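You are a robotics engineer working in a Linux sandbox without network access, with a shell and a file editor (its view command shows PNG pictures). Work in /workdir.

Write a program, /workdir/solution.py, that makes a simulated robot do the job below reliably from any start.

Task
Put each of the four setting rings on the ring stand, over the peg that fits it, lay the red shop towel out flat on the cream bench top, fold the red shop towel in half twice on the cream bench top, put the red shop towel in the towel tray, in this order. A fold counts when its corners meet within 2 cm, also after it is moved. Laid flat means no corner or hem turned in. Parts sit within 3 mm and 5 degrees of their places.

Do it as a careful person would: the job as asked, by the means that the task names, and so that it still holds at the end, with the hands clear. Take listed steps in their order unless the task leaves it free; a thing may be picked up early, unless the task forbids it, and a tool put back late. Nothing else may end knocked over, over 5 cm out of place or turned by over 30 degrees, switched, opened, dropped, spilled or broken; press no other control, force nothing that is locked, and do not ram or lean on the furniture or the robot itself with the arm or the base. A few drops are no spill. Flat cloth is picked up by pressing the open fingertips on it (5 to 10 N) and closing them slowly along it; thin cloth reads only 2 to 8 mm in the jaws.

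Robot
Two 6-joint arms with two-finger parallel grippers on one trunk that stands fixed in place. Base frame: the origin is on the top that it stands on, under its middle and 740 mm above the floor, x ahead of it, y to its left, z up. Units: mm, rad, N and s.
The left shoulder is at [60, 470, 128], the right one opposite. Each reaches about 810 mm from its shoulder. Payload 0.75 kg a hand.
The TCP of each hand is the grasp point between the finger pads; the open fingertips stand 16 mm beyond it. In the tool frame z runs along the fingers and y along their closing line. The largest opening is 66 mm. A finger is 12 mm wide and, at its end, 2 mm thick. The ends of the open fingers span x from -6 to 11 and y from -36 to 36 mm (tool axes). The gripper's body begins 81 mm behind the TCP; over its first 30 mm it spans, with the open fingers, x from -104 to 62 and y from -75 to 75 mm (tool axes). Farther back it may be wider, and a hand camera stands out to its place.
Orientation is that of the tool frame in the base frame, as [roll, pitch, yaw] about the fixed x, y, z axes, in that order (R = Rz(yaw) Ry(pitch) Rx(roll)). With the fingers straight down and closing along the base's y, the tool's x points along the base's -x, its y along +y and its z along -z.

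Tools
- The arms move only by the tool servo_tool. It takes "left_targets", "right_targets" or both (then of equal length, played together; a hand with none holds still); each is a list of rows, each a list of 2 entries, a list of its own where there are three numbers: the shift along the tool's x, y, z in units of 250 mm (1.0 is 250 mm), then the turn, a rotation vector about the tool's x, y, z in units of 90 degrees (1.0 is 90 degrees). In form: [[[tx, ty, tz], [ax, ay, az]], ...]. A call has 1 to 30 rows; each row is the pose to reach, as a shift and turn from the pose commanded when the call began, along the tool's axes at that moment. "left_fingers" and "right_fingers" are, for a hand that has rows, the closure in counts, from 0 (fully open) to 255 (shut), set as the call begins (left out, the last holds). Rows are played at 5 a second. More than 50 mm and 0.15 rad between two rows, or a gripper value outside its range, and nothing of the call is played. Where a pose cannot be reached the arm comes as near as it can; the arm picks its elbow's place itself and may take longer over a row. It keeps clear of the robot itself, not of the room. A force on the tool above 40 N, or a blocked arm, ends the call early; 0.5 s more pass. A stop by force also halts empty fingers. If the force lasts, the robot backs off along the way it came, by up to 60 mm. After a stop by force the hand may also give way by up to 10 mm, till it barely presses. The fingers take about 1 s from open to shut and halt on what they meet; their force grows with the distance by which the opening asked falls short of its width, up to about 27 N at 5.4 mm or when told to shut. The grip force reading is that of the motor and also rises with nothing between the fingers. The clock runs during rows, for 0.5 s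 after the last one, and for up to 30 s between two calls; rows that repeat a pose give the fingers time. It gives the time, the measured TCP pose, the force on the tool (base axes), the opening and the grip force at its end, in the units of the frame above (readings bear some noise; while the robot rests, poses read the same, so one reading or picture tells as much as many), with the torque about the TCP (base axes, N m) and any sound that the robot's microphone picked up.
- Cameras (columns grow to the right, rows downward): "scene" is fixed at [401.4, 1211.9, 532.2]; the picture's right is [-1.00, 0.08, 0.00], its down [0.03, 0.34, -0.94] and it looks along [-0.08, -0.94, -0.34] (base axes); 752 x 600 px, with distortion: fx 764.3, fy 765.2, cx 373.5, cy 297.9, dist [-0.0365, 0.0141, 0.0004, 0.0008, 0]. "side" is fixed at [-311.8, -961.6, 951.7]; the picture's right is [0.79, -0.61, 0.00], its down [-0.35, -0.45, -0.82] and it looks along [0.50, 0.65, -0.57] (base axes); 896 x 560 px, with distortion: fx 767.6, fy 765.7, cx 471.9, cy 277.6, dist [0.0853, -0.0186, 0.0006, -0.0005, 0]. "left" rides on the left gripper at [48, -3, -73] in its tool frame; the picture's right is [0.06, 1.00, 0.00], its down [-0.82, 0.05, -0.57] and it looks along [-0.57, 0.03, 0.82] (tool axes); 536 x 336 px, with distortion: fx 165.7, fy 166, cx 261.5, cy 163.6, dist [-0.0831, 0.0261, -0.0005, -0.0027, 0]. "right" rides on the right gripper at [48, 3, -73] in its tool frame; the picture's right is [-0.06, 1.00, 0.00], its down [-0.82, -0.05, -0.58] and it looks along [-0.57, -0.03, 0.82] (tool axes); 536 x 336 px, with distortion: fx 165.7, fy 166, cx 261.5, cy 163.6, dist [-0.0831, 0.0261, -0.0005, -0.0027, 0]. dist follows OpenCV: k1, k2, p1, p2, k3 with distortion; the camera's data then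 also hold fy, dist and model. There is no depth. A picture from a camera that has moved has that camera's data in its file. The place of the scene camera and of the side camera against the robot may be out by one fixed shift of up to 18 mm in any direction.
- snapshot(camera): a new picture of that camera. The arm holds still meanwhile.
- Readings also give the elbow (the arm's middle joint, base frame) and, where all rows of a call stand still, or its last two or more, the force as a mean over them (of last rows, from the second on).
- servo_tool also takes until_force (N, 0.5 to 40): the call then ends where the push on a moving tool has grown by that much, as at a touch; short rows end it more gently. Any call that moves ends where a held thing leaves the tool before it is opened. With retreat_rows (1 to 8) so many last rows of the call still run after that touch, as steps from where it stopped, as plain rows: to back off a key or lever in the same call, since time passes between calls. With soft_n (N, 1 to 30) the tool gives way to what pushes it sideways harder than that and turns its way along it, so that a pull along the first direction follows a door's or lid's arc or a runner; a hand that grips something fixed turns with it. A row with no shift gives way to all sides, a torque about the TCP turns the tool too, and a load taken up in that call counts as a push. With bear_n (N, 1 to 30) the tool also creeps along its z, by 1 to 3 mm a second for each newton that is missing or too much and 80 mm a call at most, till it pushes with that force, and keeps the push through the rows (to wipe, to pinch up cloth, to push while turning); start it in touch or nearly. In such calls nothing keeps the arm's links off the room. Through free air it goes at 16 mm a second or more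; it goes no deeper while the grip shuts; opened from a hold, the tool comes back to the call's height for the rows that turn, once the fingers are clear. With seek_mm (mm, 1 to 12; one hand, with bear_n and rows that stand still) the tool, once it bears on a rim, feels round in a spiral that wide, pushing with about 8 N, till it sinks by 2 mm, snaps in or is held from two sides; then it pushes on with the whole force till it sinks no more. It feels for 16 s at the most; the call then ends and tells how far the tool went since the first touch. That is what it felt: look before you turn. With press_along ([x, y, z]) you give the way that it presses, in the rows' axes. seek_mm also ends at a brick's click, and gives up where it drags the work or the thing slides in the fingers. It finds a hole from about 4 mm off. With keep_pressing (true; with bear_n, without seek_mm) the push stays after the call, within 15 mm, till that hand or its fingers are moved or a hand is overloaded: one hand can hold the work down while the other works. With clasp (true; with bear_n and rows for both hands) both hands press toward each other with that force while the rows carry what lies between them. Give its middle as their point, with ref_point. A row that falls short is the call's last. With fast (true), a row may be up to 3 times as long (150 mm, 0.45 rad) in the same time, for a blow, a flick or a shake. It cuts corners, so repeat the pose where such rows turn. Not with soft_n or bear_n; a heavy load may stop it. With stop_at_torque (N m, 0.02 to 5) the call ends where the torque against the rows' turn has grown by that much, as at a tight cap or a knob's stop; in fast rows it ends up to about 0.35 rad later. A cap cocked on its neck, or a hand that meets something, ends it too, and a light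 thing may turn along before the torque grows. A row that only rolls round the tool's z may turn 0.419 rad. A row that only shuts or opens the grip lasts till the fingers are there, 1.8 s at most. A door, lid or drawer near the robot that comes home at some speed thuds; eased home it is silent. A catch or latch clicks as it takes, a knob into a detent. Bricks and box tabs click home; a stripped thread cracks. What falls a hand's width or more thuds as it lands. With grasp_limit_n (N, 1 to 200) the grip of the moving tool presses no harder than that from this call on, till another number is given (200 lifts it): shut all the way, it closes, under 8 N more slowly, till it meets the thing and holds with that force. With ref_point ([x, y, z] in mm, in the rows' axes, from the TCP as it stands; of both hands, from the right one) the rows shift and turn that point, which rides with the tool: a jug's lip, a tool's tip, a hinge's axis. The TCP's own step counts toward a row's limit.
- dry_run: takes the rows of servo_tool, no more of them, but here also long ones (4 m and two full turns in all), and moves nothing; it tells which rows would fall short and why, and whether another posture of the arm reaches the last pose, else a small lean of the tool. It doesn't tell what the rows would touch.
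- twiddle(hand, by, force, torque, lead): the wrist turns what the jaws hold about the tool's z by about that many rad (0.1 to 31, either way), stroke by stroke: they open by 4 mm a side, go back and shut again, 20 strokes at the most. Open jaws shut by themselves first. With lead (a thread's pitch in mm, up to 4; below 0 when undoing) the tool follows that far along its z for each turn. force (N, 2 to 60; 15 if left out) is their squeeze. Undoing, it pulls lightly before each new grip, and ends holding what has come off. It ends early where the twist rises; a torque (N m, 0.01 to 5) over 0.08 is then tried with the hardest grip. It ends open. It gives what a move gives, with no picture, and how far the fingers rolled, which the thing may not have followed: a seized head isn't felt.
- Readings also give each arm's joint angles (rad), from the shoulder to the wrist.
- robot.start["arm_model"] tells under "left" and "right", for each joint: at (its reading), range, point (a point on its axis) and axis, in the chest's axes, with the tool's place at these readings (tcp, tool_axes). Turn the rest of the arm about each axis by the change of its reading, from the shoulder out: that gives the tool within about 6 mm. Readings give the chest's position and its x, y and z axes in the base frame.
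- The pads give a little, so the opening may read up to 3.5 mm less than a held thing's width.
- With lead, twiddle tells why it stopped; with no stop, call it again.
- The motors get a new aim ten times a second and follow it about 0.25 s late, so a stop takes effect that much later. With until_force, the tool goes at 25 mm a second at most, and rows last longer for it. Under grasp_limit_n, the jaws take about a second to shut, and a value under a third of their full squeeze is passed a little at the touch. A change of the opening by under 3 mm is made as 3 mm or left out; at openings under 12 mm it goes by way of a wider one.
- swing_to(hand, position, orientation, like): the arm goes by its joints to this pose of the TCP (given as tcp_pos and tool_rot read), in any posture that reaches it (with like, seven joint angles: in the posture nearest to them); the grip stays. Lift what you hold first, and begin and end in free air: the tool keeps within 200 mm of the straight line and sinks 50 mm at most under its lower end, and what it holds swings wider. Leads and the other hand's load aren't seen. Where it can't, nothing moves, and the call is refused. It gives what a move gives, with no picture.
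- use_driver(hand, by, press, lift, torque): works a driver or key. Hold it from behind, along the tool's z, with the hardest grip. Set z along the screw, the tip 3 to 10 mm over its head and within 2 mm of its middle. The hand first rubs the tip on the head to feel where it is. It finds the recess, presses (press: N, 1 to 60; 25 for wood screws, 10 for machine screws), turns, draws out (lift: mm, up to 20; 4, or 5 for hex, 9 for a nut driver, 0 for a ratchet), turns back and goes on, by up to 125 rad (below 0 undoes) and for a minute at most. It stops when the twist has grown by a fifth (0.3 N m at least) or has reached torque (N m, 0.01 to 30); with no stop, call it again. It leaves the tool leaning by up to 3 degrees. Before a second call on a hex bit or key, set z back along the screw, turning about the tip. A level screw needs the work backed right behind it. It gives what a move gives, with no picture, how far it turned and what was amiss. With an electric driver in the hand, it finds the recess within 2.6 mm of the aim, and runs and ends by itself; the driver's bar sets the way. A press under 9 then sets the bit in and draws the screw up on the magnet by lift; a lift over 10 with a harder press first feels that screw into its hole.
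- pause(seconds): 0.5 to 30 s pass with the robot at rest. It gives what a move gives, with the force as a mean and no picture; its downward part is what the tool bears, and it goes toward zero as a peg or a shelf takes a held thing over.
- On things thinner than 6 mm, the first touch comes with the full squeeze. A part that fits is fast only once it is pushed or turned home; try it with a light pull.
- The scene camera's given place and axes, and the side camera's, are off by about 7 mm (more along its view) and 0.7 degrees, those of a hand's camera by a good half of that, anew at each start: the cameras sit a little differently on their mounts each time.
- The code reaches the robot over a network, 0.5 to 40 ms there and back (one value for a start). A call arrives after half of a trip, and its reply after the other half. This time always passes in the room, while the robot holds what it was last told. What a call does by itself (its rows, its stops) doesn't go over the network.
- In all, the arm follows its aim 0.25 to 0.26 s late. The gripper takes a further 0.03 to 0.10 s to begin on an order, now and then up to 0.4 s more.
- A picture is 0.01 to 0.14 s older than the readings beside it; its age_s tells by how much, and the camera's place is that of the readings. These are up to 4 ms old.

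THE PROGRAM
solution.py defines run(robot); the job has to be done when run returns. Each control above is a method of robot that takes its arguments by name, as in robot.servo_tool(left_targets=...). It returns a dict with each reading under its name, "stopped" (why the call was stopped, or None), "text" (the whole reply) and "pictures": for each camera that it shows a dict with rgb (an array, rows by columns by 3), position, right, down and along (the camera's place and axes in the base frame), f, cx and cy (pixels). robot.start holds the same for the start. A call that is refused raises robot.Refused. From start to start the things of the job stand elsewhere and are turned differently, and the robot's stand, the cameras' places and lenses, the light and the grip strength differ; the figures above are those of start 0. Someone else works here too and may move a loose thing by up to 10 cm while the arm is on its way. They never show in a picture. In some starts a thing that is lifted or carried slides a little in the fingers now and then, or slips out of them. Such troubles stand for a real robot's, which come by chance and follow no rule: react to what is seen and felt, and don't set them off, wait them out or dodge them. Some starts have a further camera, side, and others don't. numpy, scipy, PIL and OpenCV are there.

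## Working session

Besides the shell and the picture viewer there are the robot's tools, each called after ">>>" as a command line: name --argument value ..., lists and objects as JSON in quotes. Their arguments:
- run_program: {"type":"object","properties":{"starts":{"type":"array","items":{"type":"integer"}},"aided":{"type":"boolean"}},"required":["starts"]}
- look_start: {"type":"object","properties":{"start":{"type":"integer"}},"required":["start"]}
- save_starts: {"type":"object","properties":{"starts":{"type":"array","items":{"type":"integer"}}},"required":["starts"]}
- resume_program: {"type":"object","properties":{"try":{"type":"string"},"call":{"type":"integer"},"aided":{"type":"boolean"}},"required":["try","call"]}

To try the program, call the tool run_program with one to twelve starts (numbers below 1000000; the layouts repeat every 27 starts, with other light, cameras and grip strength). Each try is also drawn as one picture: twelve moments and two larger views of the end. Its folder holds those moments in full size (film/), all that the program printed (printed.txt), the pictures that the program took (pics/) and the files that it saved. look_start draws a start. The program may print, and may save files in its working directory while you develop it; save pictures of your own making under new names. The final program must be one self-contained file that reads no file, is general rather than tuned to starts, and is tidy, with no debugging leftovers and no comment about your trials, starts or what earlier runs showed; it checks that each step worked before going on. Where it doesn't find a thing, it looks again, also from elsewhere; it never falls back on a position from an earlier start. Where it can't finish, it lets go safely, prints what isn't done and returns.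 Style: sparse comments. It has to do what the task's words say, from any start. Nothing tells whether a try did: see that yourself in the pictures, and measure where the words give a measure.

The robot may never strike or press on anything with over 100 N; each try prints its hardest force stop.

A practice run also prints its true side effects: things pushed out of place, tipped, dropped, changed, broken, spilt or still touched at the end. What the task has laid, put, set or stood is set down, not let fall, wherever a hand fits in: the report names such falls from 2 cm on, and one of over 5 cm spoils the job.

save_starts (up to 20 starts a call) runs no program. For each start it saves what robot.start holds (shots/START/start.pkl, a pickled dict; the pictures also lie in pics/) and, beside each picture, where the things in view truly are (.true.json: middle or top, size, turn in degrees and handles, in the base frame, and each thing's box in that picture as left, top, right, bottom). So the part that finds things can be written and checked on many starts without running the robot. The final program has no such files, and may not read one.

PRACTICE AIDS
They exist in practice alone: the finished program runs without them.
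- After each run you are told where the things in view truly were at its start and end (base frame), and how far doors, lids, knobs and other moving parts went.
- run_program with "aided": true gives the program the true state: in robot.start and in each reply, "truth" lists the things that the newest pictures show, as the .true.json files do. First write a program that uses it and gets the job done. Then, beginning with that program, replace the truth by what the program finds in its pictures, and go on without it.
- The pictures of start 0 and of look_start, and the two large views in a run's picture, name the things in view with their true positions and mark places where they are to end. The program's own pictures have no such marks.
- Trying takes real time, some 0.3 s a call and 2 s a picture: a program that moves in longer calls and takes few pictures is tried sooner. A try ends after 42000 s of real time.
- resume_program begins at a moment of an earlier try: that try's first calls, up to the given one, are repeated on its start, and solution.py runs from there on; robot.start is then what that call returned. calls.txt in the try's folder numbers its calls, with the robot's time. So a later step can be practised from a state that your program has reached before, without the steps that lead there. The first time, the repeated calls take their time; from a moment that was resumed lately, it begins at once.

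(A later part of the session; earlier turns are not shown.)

```bash
cd /workdir && cat src/f_towel.py
```

```text
# ---------------------------------------------------------------- the towel

AHEAD, LEFT = np.eye(2)
SIGN = {"left": 1.0, "right": -1.0}
OTHER = {"left": "right", "right": "left"}
FACING = {h: -SIGN[h] * np.pi / 2 for h in HANDS}
EAR = 48.0
FAR = 520.0
ROUNDS = 20
NIP = dict(W1=44, F1=8, b1=-3, W2=48, Wn=46, F2=7, b2=2, t2=0.7, tf=0.0, near=21, far=10, up=24, W3=30, z3=10, end=0)


class Towel:
    """Spreads the towel by its corners, then folds it by lifting each fold line and laying it down."""

    def __init__(self, rig, world):
        self.rig, self.world, self.arms = rig, world, rig.arms
        self.held, self.folds, self.stowed = set(), None, False

    @property
    def place(self):
        """The middle of the working area, beside the tray."""
        return np.array([280.0, max(35.0, self.world.tray[1] + 321.5)])

    @property
    def tray_hand(self):
        return min(HANDS, key=lambda h: self.arms[h].span(self.world.tray))

    # ---- looking

    def look(self, centre, hands=HANDS, back=215.0, height=225.0, z=2.0, within=np.inf):
        """The outline from beside and above; again from elsewhere if the fingers hide some of it."""
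        views, x = [], centre[0]
        for _ in range(3):
            goals = {}
            for h in hands:
                point = np.array([np.clip(x, 150, 480), np.clip(centre[1] + SIGN[h] * back, -600, 600)])
                heading = FACING[h] if SIGN[h] * point[1] < 330 else self.arms[h].outward(centre)
                goals[h] = reaching(self.arms[h], at(point, height), attitude(heading, -0.45))
            self.rig.travel(goals, floor=CLEAR, widths={h: OPEN for h in hands})
            views += [self.rig.look(h) for h in hands]
            shape = Shape(views, self.world, z)
            hidden = shape.hidden[shape.hidden[:, 0] < within, 0]
            if len(hidden) < 3:
                break
            x += 0.6 * (hidden[np.abs(hidden - x).argmax()] - x)
        return shape

    def look_closely(self, shape):
        """The outline again, with each corner seen from right above."""
        views = list(shape.views)
        for x in (-1, 1):
            spots = {h: shape.extreme(unit([x, SIGN[h]])) + [8 * x, 22 * SIGN[h]] for h in HANDS}
            self.rig.move({h: reaching(self.arms[h], at(p, 115), attitude(FACING[h], -0.1)) for h, p in spots.items()}, 42)
            views += [self.rig.look(h) for h in HANDS]
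        shape = Shape(views, self.world)  #DBG
        dbg_blunt(shape)  #DBG
        return shape  #DBG
        return Shape(views, self.world)

    def search(self):
        self.park(HANDS)
        try:
            return Shape(survey(self.rig), self.world, 10.0)
        except Lost:
            return Shape(survey(self.rig, rise=-40), self.world, 10.0)

    def find(self, centre, **view):
        """Look where the towel should be, or else everywhere."""
        try:
            shape = self.look(centre, **view)
            return shape if len(shape.hidden) < 40 else self.search()
        except Lost:
            return self.search()

    def park(self, hands):
        self.rig.travel({h: self.arms[h].rest for h in hands}, floor=CLEAR, rest=0)

    # ---- taking hold and letting go

    def room(self, T, width):
        return self.world.gap(carry(T, hand_points(width)), ["towel"]).min()

    def can_pinch(self, hand, T, width, other=None):
        return (self.arms[hand].reaches(T, 588) and self.room(T, width) > 7
                and (other is None or hand_gap(T, other) > 15))

    def single_pinch(self, hand, point, heading, width, turns=(0.0,)):
        """The most upright pose at that point with both fingertips level, and its cost."""
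        arm, other = self.arms[hand], self.arms[OTHER[hand]].true if self.held else None
        options = [(2 * abs(lean) + abs(turn) + 0.15 * abs(wrap(heading + turn + flip - arm.outward(point))),
                    heading + turn + flip, lean)
                   for turn in turns for flip in (0, np.pi) for lean in (0, 0.12, -0.12, 0.25, -0.25, 0.4, 0.55, 0.7)]
        for cost, turned, lean in sorted(options):
            T = tip_pose(at(point, 0), attitude(turned, lean))
            if self.can_pinch(hand, T, width, other):
                return cost, T
        return np.inf, None

    def pair_pinch(self, a, b, width, first=None):
        """Poses for both hands at two points, closing across the line between them; `first` stands upright at a."""
        options = []
        for points in [{h: a, OTHER[h]: b} for h in HANDS if first in (None, h)]:
            line = unit(points["right"] - points["left"])
            if line[1] > 0.45:
                continue
            choices = {}
            for h in HANDS:
                poses = [((5 if h == first else 1) * (abs(lean) + 3 * lean ** 2) + 0.2 * flip / np.pi,
                          tip_pose(at(points[h], 0), attitude(bearing(SIGN[h] * line) + flip, lean)))
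                         for flip in (0, np.pi) for lean in (0, 0.1, -0.1, 0.2, -0.2, 0.3, -0.3, 0.4, -0.4, 0.5, 0.6)]
                choices[h] = [(cost + 0.01 * max(self.arms[h].stretch(T) - 570, 0), T)
                              for cost, T in poses if self.can_pinch(h, T, width)]
            options += [(c + d, A, B) for c, A in choices["left"] for d, B in choices["right"]]
        for _, A, B in sorted(options, key=lambda option: option[0]):
            if hand_gap(A, B) > 18:
                return {"left": A, "right": B}
        return None

    def aside(self, hand, T):
        """The same attitude, higher and on that arm's own side."""
        return self.rig.raised(self.arms[hand], shifted(T, at(SIGN[hand] * 90 * LEFT, 0)), 110)

    def bear(self, widths, force, rows, slides=None, **options):
        """Push down while the fingers go to these widths and the hands slide that far."""
        down = unit(np.sum([-self.arms[h].true[2, :3] for h in widths], 0))
        paths = {h: [arm.joints(shifted(arm.tool(arm.command), at((k + 1) / rows * slides[h], 0) if slides else 0))
                     for k in range(rows)] for h, arm in self.arms.items() if h in widths}
        self.rig.send(paths, widths, bear_n=force, press_along=down.tolist(), **options)

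    def hover(self, poses, width, high, force=5.0):
        rig, opening = self.rig, dict(zip(poses, np.broadcast_to(width, len(poses))))
        above = {h: rig.raised(self.arms[h], T, T[2, 3] + high + 40) for h, T in poses.items()}
        if len(poses) == 2:
            rig.travel({h: self.aside(h, T) for h, T in poses.items()}, floor=110, widths=opening, rest=0)
            rig.move({h: [rig.raised(self.arms[h], T, 75), T] for h, T in above.items()}, rest=0)
        else:
            rig.travel(above, floor=CLEAR, widths=opening, rest=0)
        # a soft arm creeps outward as it presses
        rig.move({h: shifted(T, at((1 - 0.3 * force) * way(self.arms[h].outward(T[:3, 3])), high + 1))
                  for h, T in poses.items()}, step=6, rest=2)
        dbg_pinch('hover', rig, poses)  #DBG

    def gather(self, poses, width, force, high=3.0, least=1.5, most=OPEN):
        """Press the open fingertips on the cloth and shut them along it."""
        rig, opening = self.rig, dict(zip(poses, np.broadcast_to(width, len(poses))))
        self.hover(poses, width, high, force)
        self.held |= set(poses)
        self.bear(opening, force, 8)
        dbg_pinch('pressed', rig, poses)  #DBG
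        self.bear({h: 0 for h in poses}, force, 2)
        dbg_pinch('shut', rig, poses)  #DBG
        if not all(least <= self.arms[h].width <= most for h in poses):
            self.bear(opening, force, 4)
            self.withdraw(poses)
            raise Missed("the fingers didn't catch the towel")
        for h in poses:
            rig.get_in_step(h, shifted(poses[h], 14 * UP))

    def withdraw(self, hands):
        self.held -= set(hands)
        rig, goals = self.rig, {}
        for h in hands:
            T = self.arms[h].true
            clear = shifted(T, 45 * unit(UP - T[:3, 2]))
            goals[h] = [rig.raised(self.arms[h], T, clear[2, 3]) if not self.arms[h].reaches(clear) else clear]
        rig.move(goals, step=10, rest=0)
        if len(goals) == 2:
            rig.move({h: self.aside(h, g[0]) for h, g in goals.items()}, rest=0)

    def release(self, hands, width=24.0):
        self.rig.grip({h: width for h in hands}, rows=3)
        self.withdraw(hands)

    def lowest(self, hand, xy, R):
        """How far down the fingertips can go there."""
        return next((z for z in (14.0, 35.0) if self.room(reaching(self.arms[hand], at(xy, z), R), 40) > 12), 58.0)

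    def last_held(self, shape):
        return np.mean([self.arms[h].true[:2, 3] for h in self.held], 0) if self.held else shape.centre

    def let_go(self):
        """After trouble: lower what is still held and open both hands."""
        hands, goals = sorted(self.held), {}
        for h in hands:
            arm, point = self.arms[h], tip_of(self.arms[h].true)
            R = attitude(bearing(-arm.true[:2, 0]))
            goals[h] = reaching(arm, at(point, min(point[2], self.lowest(h, point, R))), R)
        for step in (lambda: self.rig.move(goals, step=20), lambda: self.release(hands, 40)) if hands else ():
            try:
                step()
            except Trouble as trouble:
                dbg('TROUBLE in let_go', trouble)  #DBG
                self.rig.pause()
        self.held = set()

    def sweep(self, origins, attitudes, direction, path, step=20.0):
        """Carry the hands in step through distances along a direction and heights."""
        path = list(path)
        self.rig.move({h: [reaching(self.arms[h], at(p + s * direction, z), attitudes[h]) for s, z in path]
                       for h, p in origins.items()}, step=step)

    def abreast(self, x, apart):
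        return {h: np.array([x, self.place[1] + SIGN[h] * apart / 2]) for h in HANDS}

    def lift_route(self, hand, goals, height, R, turn=0.0):
        """Up and over to the goals, the hands keeping their distance; this one turns so far and ends in attitude R."""
        arm = self.arms[hand]
        first = np.mean([tip_of(self.arms[h].true)[:2] for h in goals], 0)
        last, start = np.mean(list(goals.values()), 0), tip_of(arm.true)
        spoke, unturned = start[:2] - first, pose(0, rot_z(-turn) @ R)
        swing = wrap(bearing(goals[hand] - last) - bearing(spoke))
        return [reaching(arm, at(first + t * (last - first) + rot_z(t * swing)[:2, :2] @ spoke, max(start[2], z * height)),
                         rot_z(t * turn) @ blend(arm.true, unturned, t)[:3, :3])
                for t, z in ((0.02, 0.25), (0.15, 0.55), (0.3, 0.75), (0.45, 0.87), (0.6, 0.94), (0.8, 0.98), (1, 1))]

    def hoist(self, origins, direction, path, turn):
        """Lift to the start of a path, turning the hands as nearly by `turn` as the rest of it allows."""
        starts = {h: p + path[0][0] * direction for h, p in origins.items()}
        choices = {h: [] for h in starts}
        for h, off, lean in itertools.product(starts, np.arange(-21, 22) * 0.3, (0.0, 0.3, 0.55)):
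            arm = self.arms[h]
            if abs(turn + off) > 4.8:
                continue
            R = attitude(bearing(-arm.true[:2, 0]) + turn + off, lean, FACING[h])
            route = self.lift_route(h, starts, path[0][1], R, turn + off)
            route += [reaching(arm, at(origins[h] + s * direction, max(z, 58)), R) for s, z in path[1:]]
            if arm.can_follow([arm.true] + route[1:]) and min(self.room(T, 10) for T in route[1:]) > 8:
                twist = abs(off) if len(starts) == 2 else abs(wrap(off)) + 0.05 * abs(turn + off)
                choices[h].append((twist + lean, R, route))
        for choice in sorted(itertools.product(*choices.values()), key=lambda c: sum(hand[0] for hand in c))[:400]:
            costs, attitudes, routes = zip(*choice)
            if len(routes) == 1 or min(map(hand_gap, *routes)) > 12:
                dbg('  hoist', turn, np.array(costs))  #DBG
                self.rig.move({h: route[:1 - len(path)] for h, route in zip(starts, routes)}, step=25)
                return dict(zip(starts, attitudes))
        raise Trouble("no room to lift the towel")

    def between(self):
        return tip_of(self.arms["left"].true) - tip_of(self.arms["right"].true)

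    def hoist_abreast(self, x, direction, path):
        """Lift with both hands, the line between them along y; gives their attitudes and their distance."""
        apart, turn = norm(self.between()), wrap(np.pi / 2 - bearing(self.between()))
        return self.hoist(self.abreast(x, apart), direction, path, turn), apart

    def fling(self, ends, attitudes, direction, path, low=None):
        """Land the towel with a swing, as a hem that comes straight down tucks under; then draw it out."""
        self.rig.pause(1.0)
        self.rig.follow({h: [self.arms[h].joints(reaching(self.arms[h], at(p + s * direction, z), attitudes[h]))
                             for s, z in path[1:]] for h, p in ends.items()}, fast=True)
        dbg('  flung', len(path), [tip_of(self.arms[h].true).round() for h in ends], STATE['t'] - STATE['t0'])  #DBG
        dbg_snap('flung')  #DBG
        low = low or max(self.lowest(h, ends[h], attitudes[h]) for h in ends)
        self.sweep(ends, attitudes, direction, [(-20, max(low, 36)), (0, low)], 25)

    def stretch(self):
        """Draw the hands apart until the towel is taut between them."""
        for _ in range(8):
            before = norm(self.between())
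            if before > 300:
                break
            self.rig.move({h: shifted(arm.true, at(12 * SIGN[h] * LEFT, 0)) for h, arm in self.arms.items()}, step=6)
            dbg('  stretch', '-', before, norm(self.between()), [a.force for a in self.arms.values()])  #DBG
            if norm(self.between()) - before < 14:
                break
        return norm(self.between()) - 6

    def smooth_off(self, width, direction):
        """Open on the bench, which flattens the pinch, and draw the slack out from behind it."""
        opening = {h: width + 2 for h in HANDS}
        self.bear({h: 0 for h in HANDS}, 5, 5)
        self.bear(opening, 5, 5)
        self.bear(opening, 4, 6, {h: 26 * direction + 5 * SIGN[h] * LEFT for h in HANDS})
        self.withdraw(HANDS)

    # ---- spreading

    def tip_grips(self, hand, shape, tip, attempt, toward=None):
        """Ways to pinch the hem beside a tip; after two misses, with one finger on the bench."""
        for turn, (extra, ear) in itertools.product((1, -1), enumerate((EAR, EAR + 22, EAR + 52))):
            width = 44 + 10 * (attempt % 2)
            depth, spot, out = shape.beside(tip, turn, ear + width / 2 - 22, width)
            if attempt < 2:
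                cost, T = self.single_pinch(hand, spot, bearing(out), width, (0.0, 0.25, -0.25))
            else:
                cost, T = self.single_pinch(hand, spot + 6 * out, bearing(across(out)), width, (0.0, 0.4, -0.4))
            cost += 1.5 * extra + 0.2 * max(9 - depth, 0) + (0 if toward is None else 0.015 * norm(spot - toward))
< truncated lines 289-343 >
...ength', hem.length, 'bow', hem.bow, 'out', hem.out, merit(hem), poses is not None)  #DBG
            if poses is not None:
                return poses, hem.out
        return None, None

    def lay_by_hem(self, poses, out, width, inset):
        """Lift the towel by one hem and draw it out with that hem first; gives the way it went."""
        self.gather(poses, width, 8)
        direction = AHEAD * np.sign(across(out) @ self.between()[:2])
        end, path = 512.0 if direction[0] > 0 else 155.0, swing(SIDE - inset - 15)
        attitudes, apart = self.hoist_abreast(end, direction, path + [(0, 0)])
        dbg_snap('hang3')  #DBG
        self.fling(self.abreast(end, apart), attitudes, direction, path, 9)
        self.smooth_off(width, direction)
        return direction

    def fingertip(self, hand, start, slide, heading, width=0.0):
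        """A pose at `start` from which the hand can slide that far."""
        end = max(start, start + slide, key=lambda p: norm(p - self.place))
        T = self.single_pinch(hand, end, heading, width, (0.0, 0.4, -0.4, 0.8, -0.8))[1]
        if T is None:
            raise Trouble("a corner of the towel is out of reach")
        return shifted(T, at(start - end, 0))

    def drag(self, slides, width, force):
        """Press the fingertips on the cloth and slide it along."""
        opening, rows = {h: width for h in slides}, int(max(map(norm, slides.values())) / 7) + 3
        self.bear(opening, force, 6)
        self.bear(opening, force, rows, {h: slide + 4 * unit(slide) for h, slide in slides.items()})

    def untuck(self, shape, k):
        """Draw a turned-in corner out from under a fingertip, which unrolls it."""
        box = shape.box()
        tip, out = box[k], unit(box[k] - box[k - 2])
        hand = "left" if out[1] > 0 else "right"
        inside = 2 * np.argmax(shape.depth(tip - np.arange(60)[:, None] * out) > 0.5) + 30
        pull = -min(inside + 35, 115) * out
        end = np.clip(shape.centre + pull, self.place - [35, 35], self.place + [110, 55])
        lead = end - pull - shape.centre
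        poses = {hand: self.fingertip(hand, tip - inside * out, lead, bearing(across(out))),
                 OTHER[hand]: self.fingertip(OTHER[hand], box[k - 2] + 85 * out, lead + pull, bearing(out), 50)}
        dbg('OP untuck%d' % norm(corners()[:, :2] - tip).argmin(), inside, lead)  #DBG
        self.hover(poses, 0, 5)
        if norm(lead) > 8:
            self.drag({h: lead for h in HANDS}, 0, 5)
            self.rig.move({h: shifted(arm.true, 20 * UP) for h, arm in self.arms.items()}, step=10)
            self.rig.move({h: shifted(T, at(lead, 6)) for h, T in poses.items()}, step=6)
        self.bear({hand: 0}, 1, 7, keep_pressing=True)
        dbg_pinch('nip0', self.rig, poses)  #DBG
        self.drag({OTHER[hand]: pull}, 50, 12)
        dbg_pinch('nip1', self.rig, poses)  #DBG
        self.withdraw(HANDS)
        return end

    def square(self, shape):
        """Slide two opposite corners to where they belong."""
        middle = shape.corners.mean(0)
        centre, outs = np.clip(middle, self.place - [25, 12], self.place + [110, 25]), np.sign(shape.corners - middle)
        slides = centre + (SIDE / 2 + 2) * outs - shape.corners
        spots = shape.corners - 24 * unit(shape.corners - middle)
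        k = np.sum((slides * outs).reshape(2, 2, 2), (0, 2)).argmax()
        ends = dict(zip(HANDS, sorted((k, k + 2), key=lambda j: -outs[j, 1])))
        dbg('OP square', slides[list(ends.values())].round().tolist())  #DBG
        self.hover({h: self.fingertip(h, spots[j], slides[j], self.arms[h].outward(spots[j])) for h, j in ends.items()}, 0, 4)
        self.drag({h: slides[j] for h, j in ends.items()}, 0, 5)
        return centre

    def tidy(self, shape):
        """Work on the corners of an open towel; gives its outline and whether it now lies flat and square."""
        squared, untucked = 0, False
        for step in range(10):
            shape = self.look_closely(shape)
            blunt, skewed = shape.blunt(), abs(shape.skew()) > 4.5 or abs(shape.side(AHEAD).out[1]) > 0.045
            if blunt.max() < SHARP and shape.is_folded(0) and (not skewed or squared > 2):
                return shape, True
            if step == 9 or squared and shape.area < 0.93:
                return shape, False
            untucked = not untucked and (blunt.max() >= SHARP or squared > 1 and not shape.is_folded(0))
            squared = 0 if untucked else squared + 1
            try:
                centre = self.untuck(shape, blunt.argmax()) if untucked else self.square(shape)
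            except Trouble as trouble:
                dbg('TROUBLE', trouble)  #DBG
                self.rig.pause()
                return self.find(shape.centre), False
            dbg_keep(self, 'tidy')  #DBG
            shape = self.find(centre)

    def spread(self, shape):
        """Gives the towel's outline once it lies flat."""
        suspect, centre, misses, stalls, best = np.zeros(2), shape.centre, 0, 0, 0.0
        for attempt in range(ROUNDS):
            dbg('spread', attempt, 'area', shape.area, shape.measure())  #DBG
            if shape.area > 0.93 and abs(shape.side(AHEAD).out[1]) < 0.35 and not misses:
                shape, flat = self.tidy(shape)
                if flat:
                    return shape
                if shape.blunt().max() > SHARP:
                    suspect = 2 * unit(shape.corners[shape.blunt().argmax()] - shape.centre)
            stalls, best = (0, shape.area) if shape.area > best + 0.04 else (stalls + 1, best)
            width = 38 + 6 * min(misses, 2)
            inset = width / 2 + 4
            poses, out = None, None
            if shape.area > 0.45 and stalls < (4 if shape.area > 0.85 else 1):
                poses, out = self.hem_grips(shape, suspect, width, inset, 20 + 7 * (misses % 3))
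            try:
                if np.mean(self.over_tray(shape.inside) > 0) > 0.2:
                    self.fetch(shape)
                    centre, best = self.place + [140, 0], 0.0
                elif poses is not None:
                    dbg('  lay', 'plain', out)  #DBG
                    suspect = self.lay_by_hem(poses, out, width, inset)
                    centre = self.place + [60 + 75 * suspect[0], 0]
                else:
                    self.unfurl(shape, misses)
                    suspect, centre, best = AHEAD, self.place + [100, 0], 0.0
                misses = 0
            except Trouble as trouble:
                dbg('TROUBLE', trouble)  #DBG
                misses += isinstance(trouble, Missed)
                stalls -= isinstance(trouble, Missed) and misses < 3
                centre = self.last_held(shape)
                self.let_go()
            dbg_keep(self, 'spread')  #DBG
            shape = self.inspect(centre, 0)
        raise Trouble("the towel doesn't lie flat")

    # ---- folding

    def pinch_fold(self, ends, width, force, high, least, first=None):
        poses = self.pair_pinch(*ends, np.max(width), first)
        if poses is None:
            raise Trouble("the fold line is out of reach")
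        self.gather(poses, width, force, high, least, 7.2)
        return poses

    def grip_deeper(self, hand, poses):
        """Raise a ridge and take it again lower down, so that the inner layer is held too."""
        self.rig.move({h: shifted(T, NIP['up'] * UP) for h, T in poses.items()}, step=10)
        dbg_stack('raised', self)  #DBG
        self.rig.grip({hand: NIP['W3']}, rows=2)
        self.rig.move({hand: shifted(poses[hand], NIP['z3'] * UP)}, step=8)
        self.rig.grip({hand: 0}, rows=2)
        dbg_stack('again', self)  #DBG
        if min(arm.width for arm in self.arms.values()) < 1.5:
            raise Missed("the fingers didn't catch the fold")

    def carry_fold(self, starts, attitudes, direction, paths, step):
        """Go through distances, heights and tilts; a tilt points the fingers along the trailing cloth."""
        def station(hand, s, z, tilt):
            arm, point = self.arms[hand], starts[hand] + s * direction
            home = -way(arm.outward(point))
            # the wrist passes its straight posture only in the arm's own plane
            axis = at(across(home if home @ direction > 0.9 else direction), 0)
            return reaching(arm, at(point, z), rot(tilt * axis) @ attitudes[hand])

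        def go(share):
            self.rig.move({h: [station(h, s, z, share * tilt) for s, z, tilt in paths[h]] for h in HANDS}, step=step)

        try:
            go(1.0)
        except Refusal:
            dbg('TROUBLE tilt')  #DBG
            go(0.0)

    def first_fold(self, shape, misses):
        ends = [shape.side(d * LEFT).middle(16) + NIP['b1'] * AHEAD for d in (1, -1)]
        self.pinch_fold(ends, NIP['W1'] + 2 * misses, NIP['F1'] + misses, 3, 1.0)
        attitudes, apart = self.hoist_abreast(105.0, AHEAD, [(0, 170), (120, 70), (250, 12)])
        dbg_snap('hang4')  #DBG
        self.rig.pause(0.7)
        self.carry_fold(self.abreast(105.0, apart), attitudes, AHEAD, {h: FIRST_DRAPE for h in HANDS}, 22)
        self.release(HANDS)
        return self.place + 10 * AHEAD

    def second_fold(self, shape, misses):
        hand, edge, crease = self.tray_hand, shape.side(-AHEAD), shape.side(AHEAD)
        direction = unit(edge.point(edge.length - 25, 0) - edge.point(25, 0))
        inward, near = across(direction), edge.middle(NIP['near']) - NIP['b2'] * direction
        ends = near, near + inward * ((crease.middle(NIP['far']) - near) @ inward)
        widths = np.array([NIP['Wn'] if h == hand else NIP['W2'] for h in HANDS])
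        dbg_stack('before', self, direction)  #DBG
        poses = self.pinch_fold(ends, widths + misses, NIP['F2'] + misses, 4, 1.5, hand)
        self.grip_deeper(hand, poses)
        attitudes = {h: T[:3, :3] for h, T in poses.items()}
        starts = {hand: ends[0], OTHER[hand]: ends[1] + 5 * inward}
        end = (self.place - near) @ direction + NIP['end']
        lift = [(0, 40, 0), (0, 100, 0), (0, 165, 0), (end + SECOND_DRAPE[0][0], 165, 0)]
        for path, step in ((lift, 18), ([(end + s, z, tilt) for s, z, tilt in SECOND_DRAPE], 28)):
            self.rig.pause(0.7)
            paths = {hand: [(s, z, NIP['t2'] * tilt) for s, z, tilt in path],
                     OTHER[hand]: [(s, z + 14 * (z > 30), NIP['tf'] * tilt) for s, z, tilt in path]}
            self.carry_fold(starts, attitudes, direction, paths, step)
            dbg_snap('hang5')  #DBG
            dbg_stack('carried', self)  #DBG
        self.release(HANDS)
        dbg_stack('released', self)  #DBG
        return shape.centre + (end - 70) * direction

    # ---- the tray

    def check_tray(self):
        rig, world, hand = self.rig, self.world, self.tray_hand
        rig.make_room(hand)
        rig.travel({hand: look_pose(self.arms[hand], at(world.tray, 0), 230)}, floor=CLEAR, widths={hand: OPEN})
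        place, agree, share = fit_outline([rig.look(hand)], tray_outline, world.tray, (5, 5, 0.1), (14, 7, 3))
        dbg('tray', place - world.tray, agree, share)  #DBG
        if agree > 15 and share > 0.4:
            world.tray = place
        elif "tray" in look_around(rig, world):
            raise Lost("can't find the towel tray")

    def over_tray(self, xy):
        """How far inside the tray's rim."""
        return -box_gap(at(xy, 0), self.world.tray, TRAY_HALF, 1e3)

    def stow(self, shape, misses):
        """Take the folded towel by its last crease and draw it over the rim into the tray."""
        self.check_tray()
        hand, tray, crease, width = self.tray_hand, self.world.tray, shape.side(-LEFT), 28 + 3 * misses
        T = self.single_pinch(hand, crease.middle(3 + misses), bearing(crease.along), width)[1]
        if T is None:
            raise Trouble("the folded towel is out of reach")
        # a narrow bite with the outer finger on the bench doesn't pull the top layer back
        first = tip_of(T)[:2]
        self.gather({hand: tip_pose(at(first, 0), rot(0.25 * at(crease.along, 0)) @ T[:3, :3])}, width, 7, 6)
        dbg_snap('pinched')  #DBG
        direction = max(way(tray[2] + np.arange(4) * np.pi / 2), key=lambda d: d @ crease.out)
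        R = rot_z(bearing(direction) - bearing(crease.out)) @ attitude(bearing(-T[:2, 0]))
        rim = tray[:2] - (TRAY_HALF[0] + 25) * direction
        self.rig.move({hand: [reaching(self.arms[hand], at(first + t * (rim - first), z), blend(T, pose(0, R), t)[:3, :3])
                              for t, z in ((0.2, 45), (0.6, 68), (1, 75))]}, step=14)
        self.sweep({hand: tray[:2]}, {hand: R}, direction, [(-20, 75), (30, 50), (76, 20)], 14)
        self.release([hand])
        dbg_stack('stowed', self)  #DBG
        return tray[:2]

    def fetch(self, shape):
        """Take the towel off the tray again."""
        hand, inside = self.tray_hand, self.over_tray(shape.inside)
        best = np.minimum(shape.depth(shape.inside[::9]), np.abs(inside[::9]) - 20).argmax()
        spot = shape.inside[::9][best]
        heading = self.arms[hand].outward(spot)
        self.park([OTHER[hand]])
        self.gather({hand: reaching(self.arms[hand], at(spot, 4), attitude(heading))}, 50, 9, 14)
        self.trail(hand, AHEAD)
        self.release([hand], 40)

    # ---- step by step

    def inspect(self, centre, folds):
        if self.over_tray(centre) > -30:
            self.park([OTHER[self.tray_hand]])
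            return self.find(centre, hands=[self.tray_hand], back=-45, z=9)
        return self.find(centre, back=195, height=170, z=5) if folds >= 2 else self.find(centre)

    def finish(self):
        """After each step the outline tells whether to go on, to try again or to begin anew."""
        shape, misses = self.search(), 0
        for _ in range(20):
            if self.folds is None:
                shape, self.folds, misses = self.spread(shape), 0, 0
                dbg_stage(self, 'flat', shape)  #DBG
            try:
                centre = (self.first_fold, self.second_fold, self.stow)[self.folds](shape, misses)
                aim, misses = self.folds + 1, misses + 1
            except Trouble as trouble:
                dbg('TROUBLE', trouble)  #DBG
                centre = self.last_held(shape)
                aim, misses = self.folds, misses + 1
                self.let_go()
            shape = self.inspect(centre, aim)
            dbg_stage(self, 'step%d' % aim, shape)  #DBG
            inside = self.over_tray(shape.rim)
            if self.folds == 2 and shape.is_folded(2) and inside.min() > 0:
                self.stowed = True
                return
            if self.folds < 2 and aim > self.folds and shape.is_folded(aim):
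                self.folds, misses = aim, 0
            elif misses > 3 or inside.max() > 0 or not shape.is_folded(self.folds):
                self.folds = None
        raise Trouble("the towel doesn't stay neatly folded")
```

```bash
cd /workdir && sed -n 280,350p src/f_towel.py && cat src/g_job.py
```

```text
        """Ways to pinch the hem beside a tip; after two misses, with one finger on the bench."""
        for turn, (extra, ear) in itertools.product((1, -1), enumerate((EAR, EAR + 22, EAR + 52))):
            width = 44 + 10 * (attempt % 2)
            depth, spot, out = shape.beside(tip, turn, ear + width / 2 - 22, width)
            if attempt < 2:
                cost, T = self.single_pinch(hand, spot, bearing(out), width, (0.0, 0.25, -0.25))
            else:
                cost, T = self.single_pinch(hand, spot + 6 * out, bearing(across(out)), width, (0.0, 0.4, -0.4))
            cost += 1.5 * extra + 0.2 * max(9 - depth, 0) + (0 if toward is None else 0.015 * norm(spot - toward))
            if T is not None:
                yield cost, hand, T, width, out

    def take(self, grips):
        """Pinch in the best of these ways; gives the hand and the way out of the cloth there."""
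        grips = list(grips)
        if not grips:
            raise Trouble("the towel is out of reach")
        _, hand, T, width, out = min(grips, key=lambda grip: grip[0])
        if not self.held:
            self.park([OTHER[hand]])
        self.gather({hand: T}, width, 8, high=6)
        return hand, out

    def take_outermost(self, shape, attempt):
        tips = [shape.extreme(direction) for direction in compass(12)]
        return self.take((cost - 0.04 * norm(tip - shape.centre), *grip)
                         for tip in tips for h in HANDS for cost, *grip in self.tip_grips(h, shape, tip, attempt))

    def trail(self, hand, out):
        """Let the towel hang from one hand and draw it out along the bench, so that a corner comes last."""
        end = {hand: self.abreast(FAR, 90.0)[hand]}
        attitudes = self.hoist(end, AHEAD, swing(380) + [(0, 0)], -bearing(out))
        dbg_snap('hang1')  #DBG
        self.fling(end, attitudes, AHEAD, swing(380))

    def unfurl(self, shape, attempt):
        """Hang the towel by two opposite corners and lay it down again, its hems trailing."""
        holder, out = self.take_outermost(shape, attempt)
        self.trail(holder, out)
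        free = OTHER[holder]
        for attempt in range(4):
            shape = self.look(self.place + [60, 0], [free], 190, within=FAR - 130)
            try:
                self.take(self.tip_grips(free, shape, shape.extreme(-AHEAD), attempt, self.arms[holder].true[:2, 3]))
                break
            except Missed:
                if attempt == 3:
                    raise
        attitudes, _ = self.hoist_abreast(470.0, AHEAD, swing(230) + [(0, 0)])
        apart = self.stretch()
        dbg_snap('hang2')  #DBG
        self.fling(self.abreast(470.0, apart), attitudes, AHEAD, swing(230))
        self.release(HANDS, 40)

    def hem_grips(self, shape, suspect, width, inset, ear):
        """Poses near both ends of what looks most like a hem, and its way out."""
        def merit(hem):
            return min(hem.length, SIDE) - 3 * hem.bow - 40 * max(hem.out @ suspect, 0) + 20 * abs(hem.out[0])

        for hem in sorted(shape.straights(), key=merit, reverse=True):
            spots = np.array([hem.point(s, inset) for s in np.linspace(ear, hem.length - ear, 80)])
            spots = spots[shape.depth(spots - width / 2 * hem.out) > 12]
            poses = self.pair_pinch(spots[0], spots[-1], width) if len(spots) > 50 else None
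            dbg('  hem', hem.start, 'length', hem.length, 'bow', hem.bow, 'out', hem.out, merit(hem), poses is not None)  #DBG
            if poses is not None:
                return poses, hem.out
        return None, None

    def lay_by_hem(self, poses, out, width, inset):
        """Lift the towel by one hem and draw it out with that hem first; gives the way it went."""
        self.gather(poses, width, 8)


# ---------------------------------------------------------------- the job

def get_bearings(rig, world):
    for rise in (0, -40, 30):
        views = survey(rig, rise)
        if calibrate(rig.arms, views):
            missing = world.read(views)
            dbg('missing', missing)  #DBG
            if not {"bench", "tray", "stand"} & set(missing):
                return
    raise Trouble("can't make out the bench, the ring stand and the towel tray")


def left_undone(world, towel):
    steps = [("the %s ring on its peg" % name, i in world.seated) for i, name in enumerate(RINGS)]
    steps += [("the towel laid flat", towel.folds is not None), ("the towel folded twice", towel.folds == 2),
              ("the towel in the tray", towel.stowed)]
    return [step for step, done in steps if not done]


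def run(robot):
    robot = dbg_begin(robot)  #DBG
    rig = Rig(robot)
    world = World(rig.arms)
    rings, towel = Rings(rig, world), Towel(rig, world)

    def work():
        get_bearings(rig, world)
        rings.seat_all()
        dbg_keep(towel, 'rings', rings)  #DBG
        rings.move_aside(at(towel.place - [10, 0], 0), np.array([280, 235]))
        dbg_keep(towel, 'aside', rings)  #DBG
        towel.finish()

    for step in (work, rings.free_hand, towel.let_go, rings.put_back, lambda: towel.park(HANDS)):
        try:
            step()
        except Trouble as trouble:
            dbg('FAILED', trouble)  #DBG
            print("Stopped:", trouble)
    undone = left_undone(world, towel)
    dbg_end(world, rings, undone)  #DBG
    print("Not done: " + ", ".join(undone) if undone else "Done.")
```

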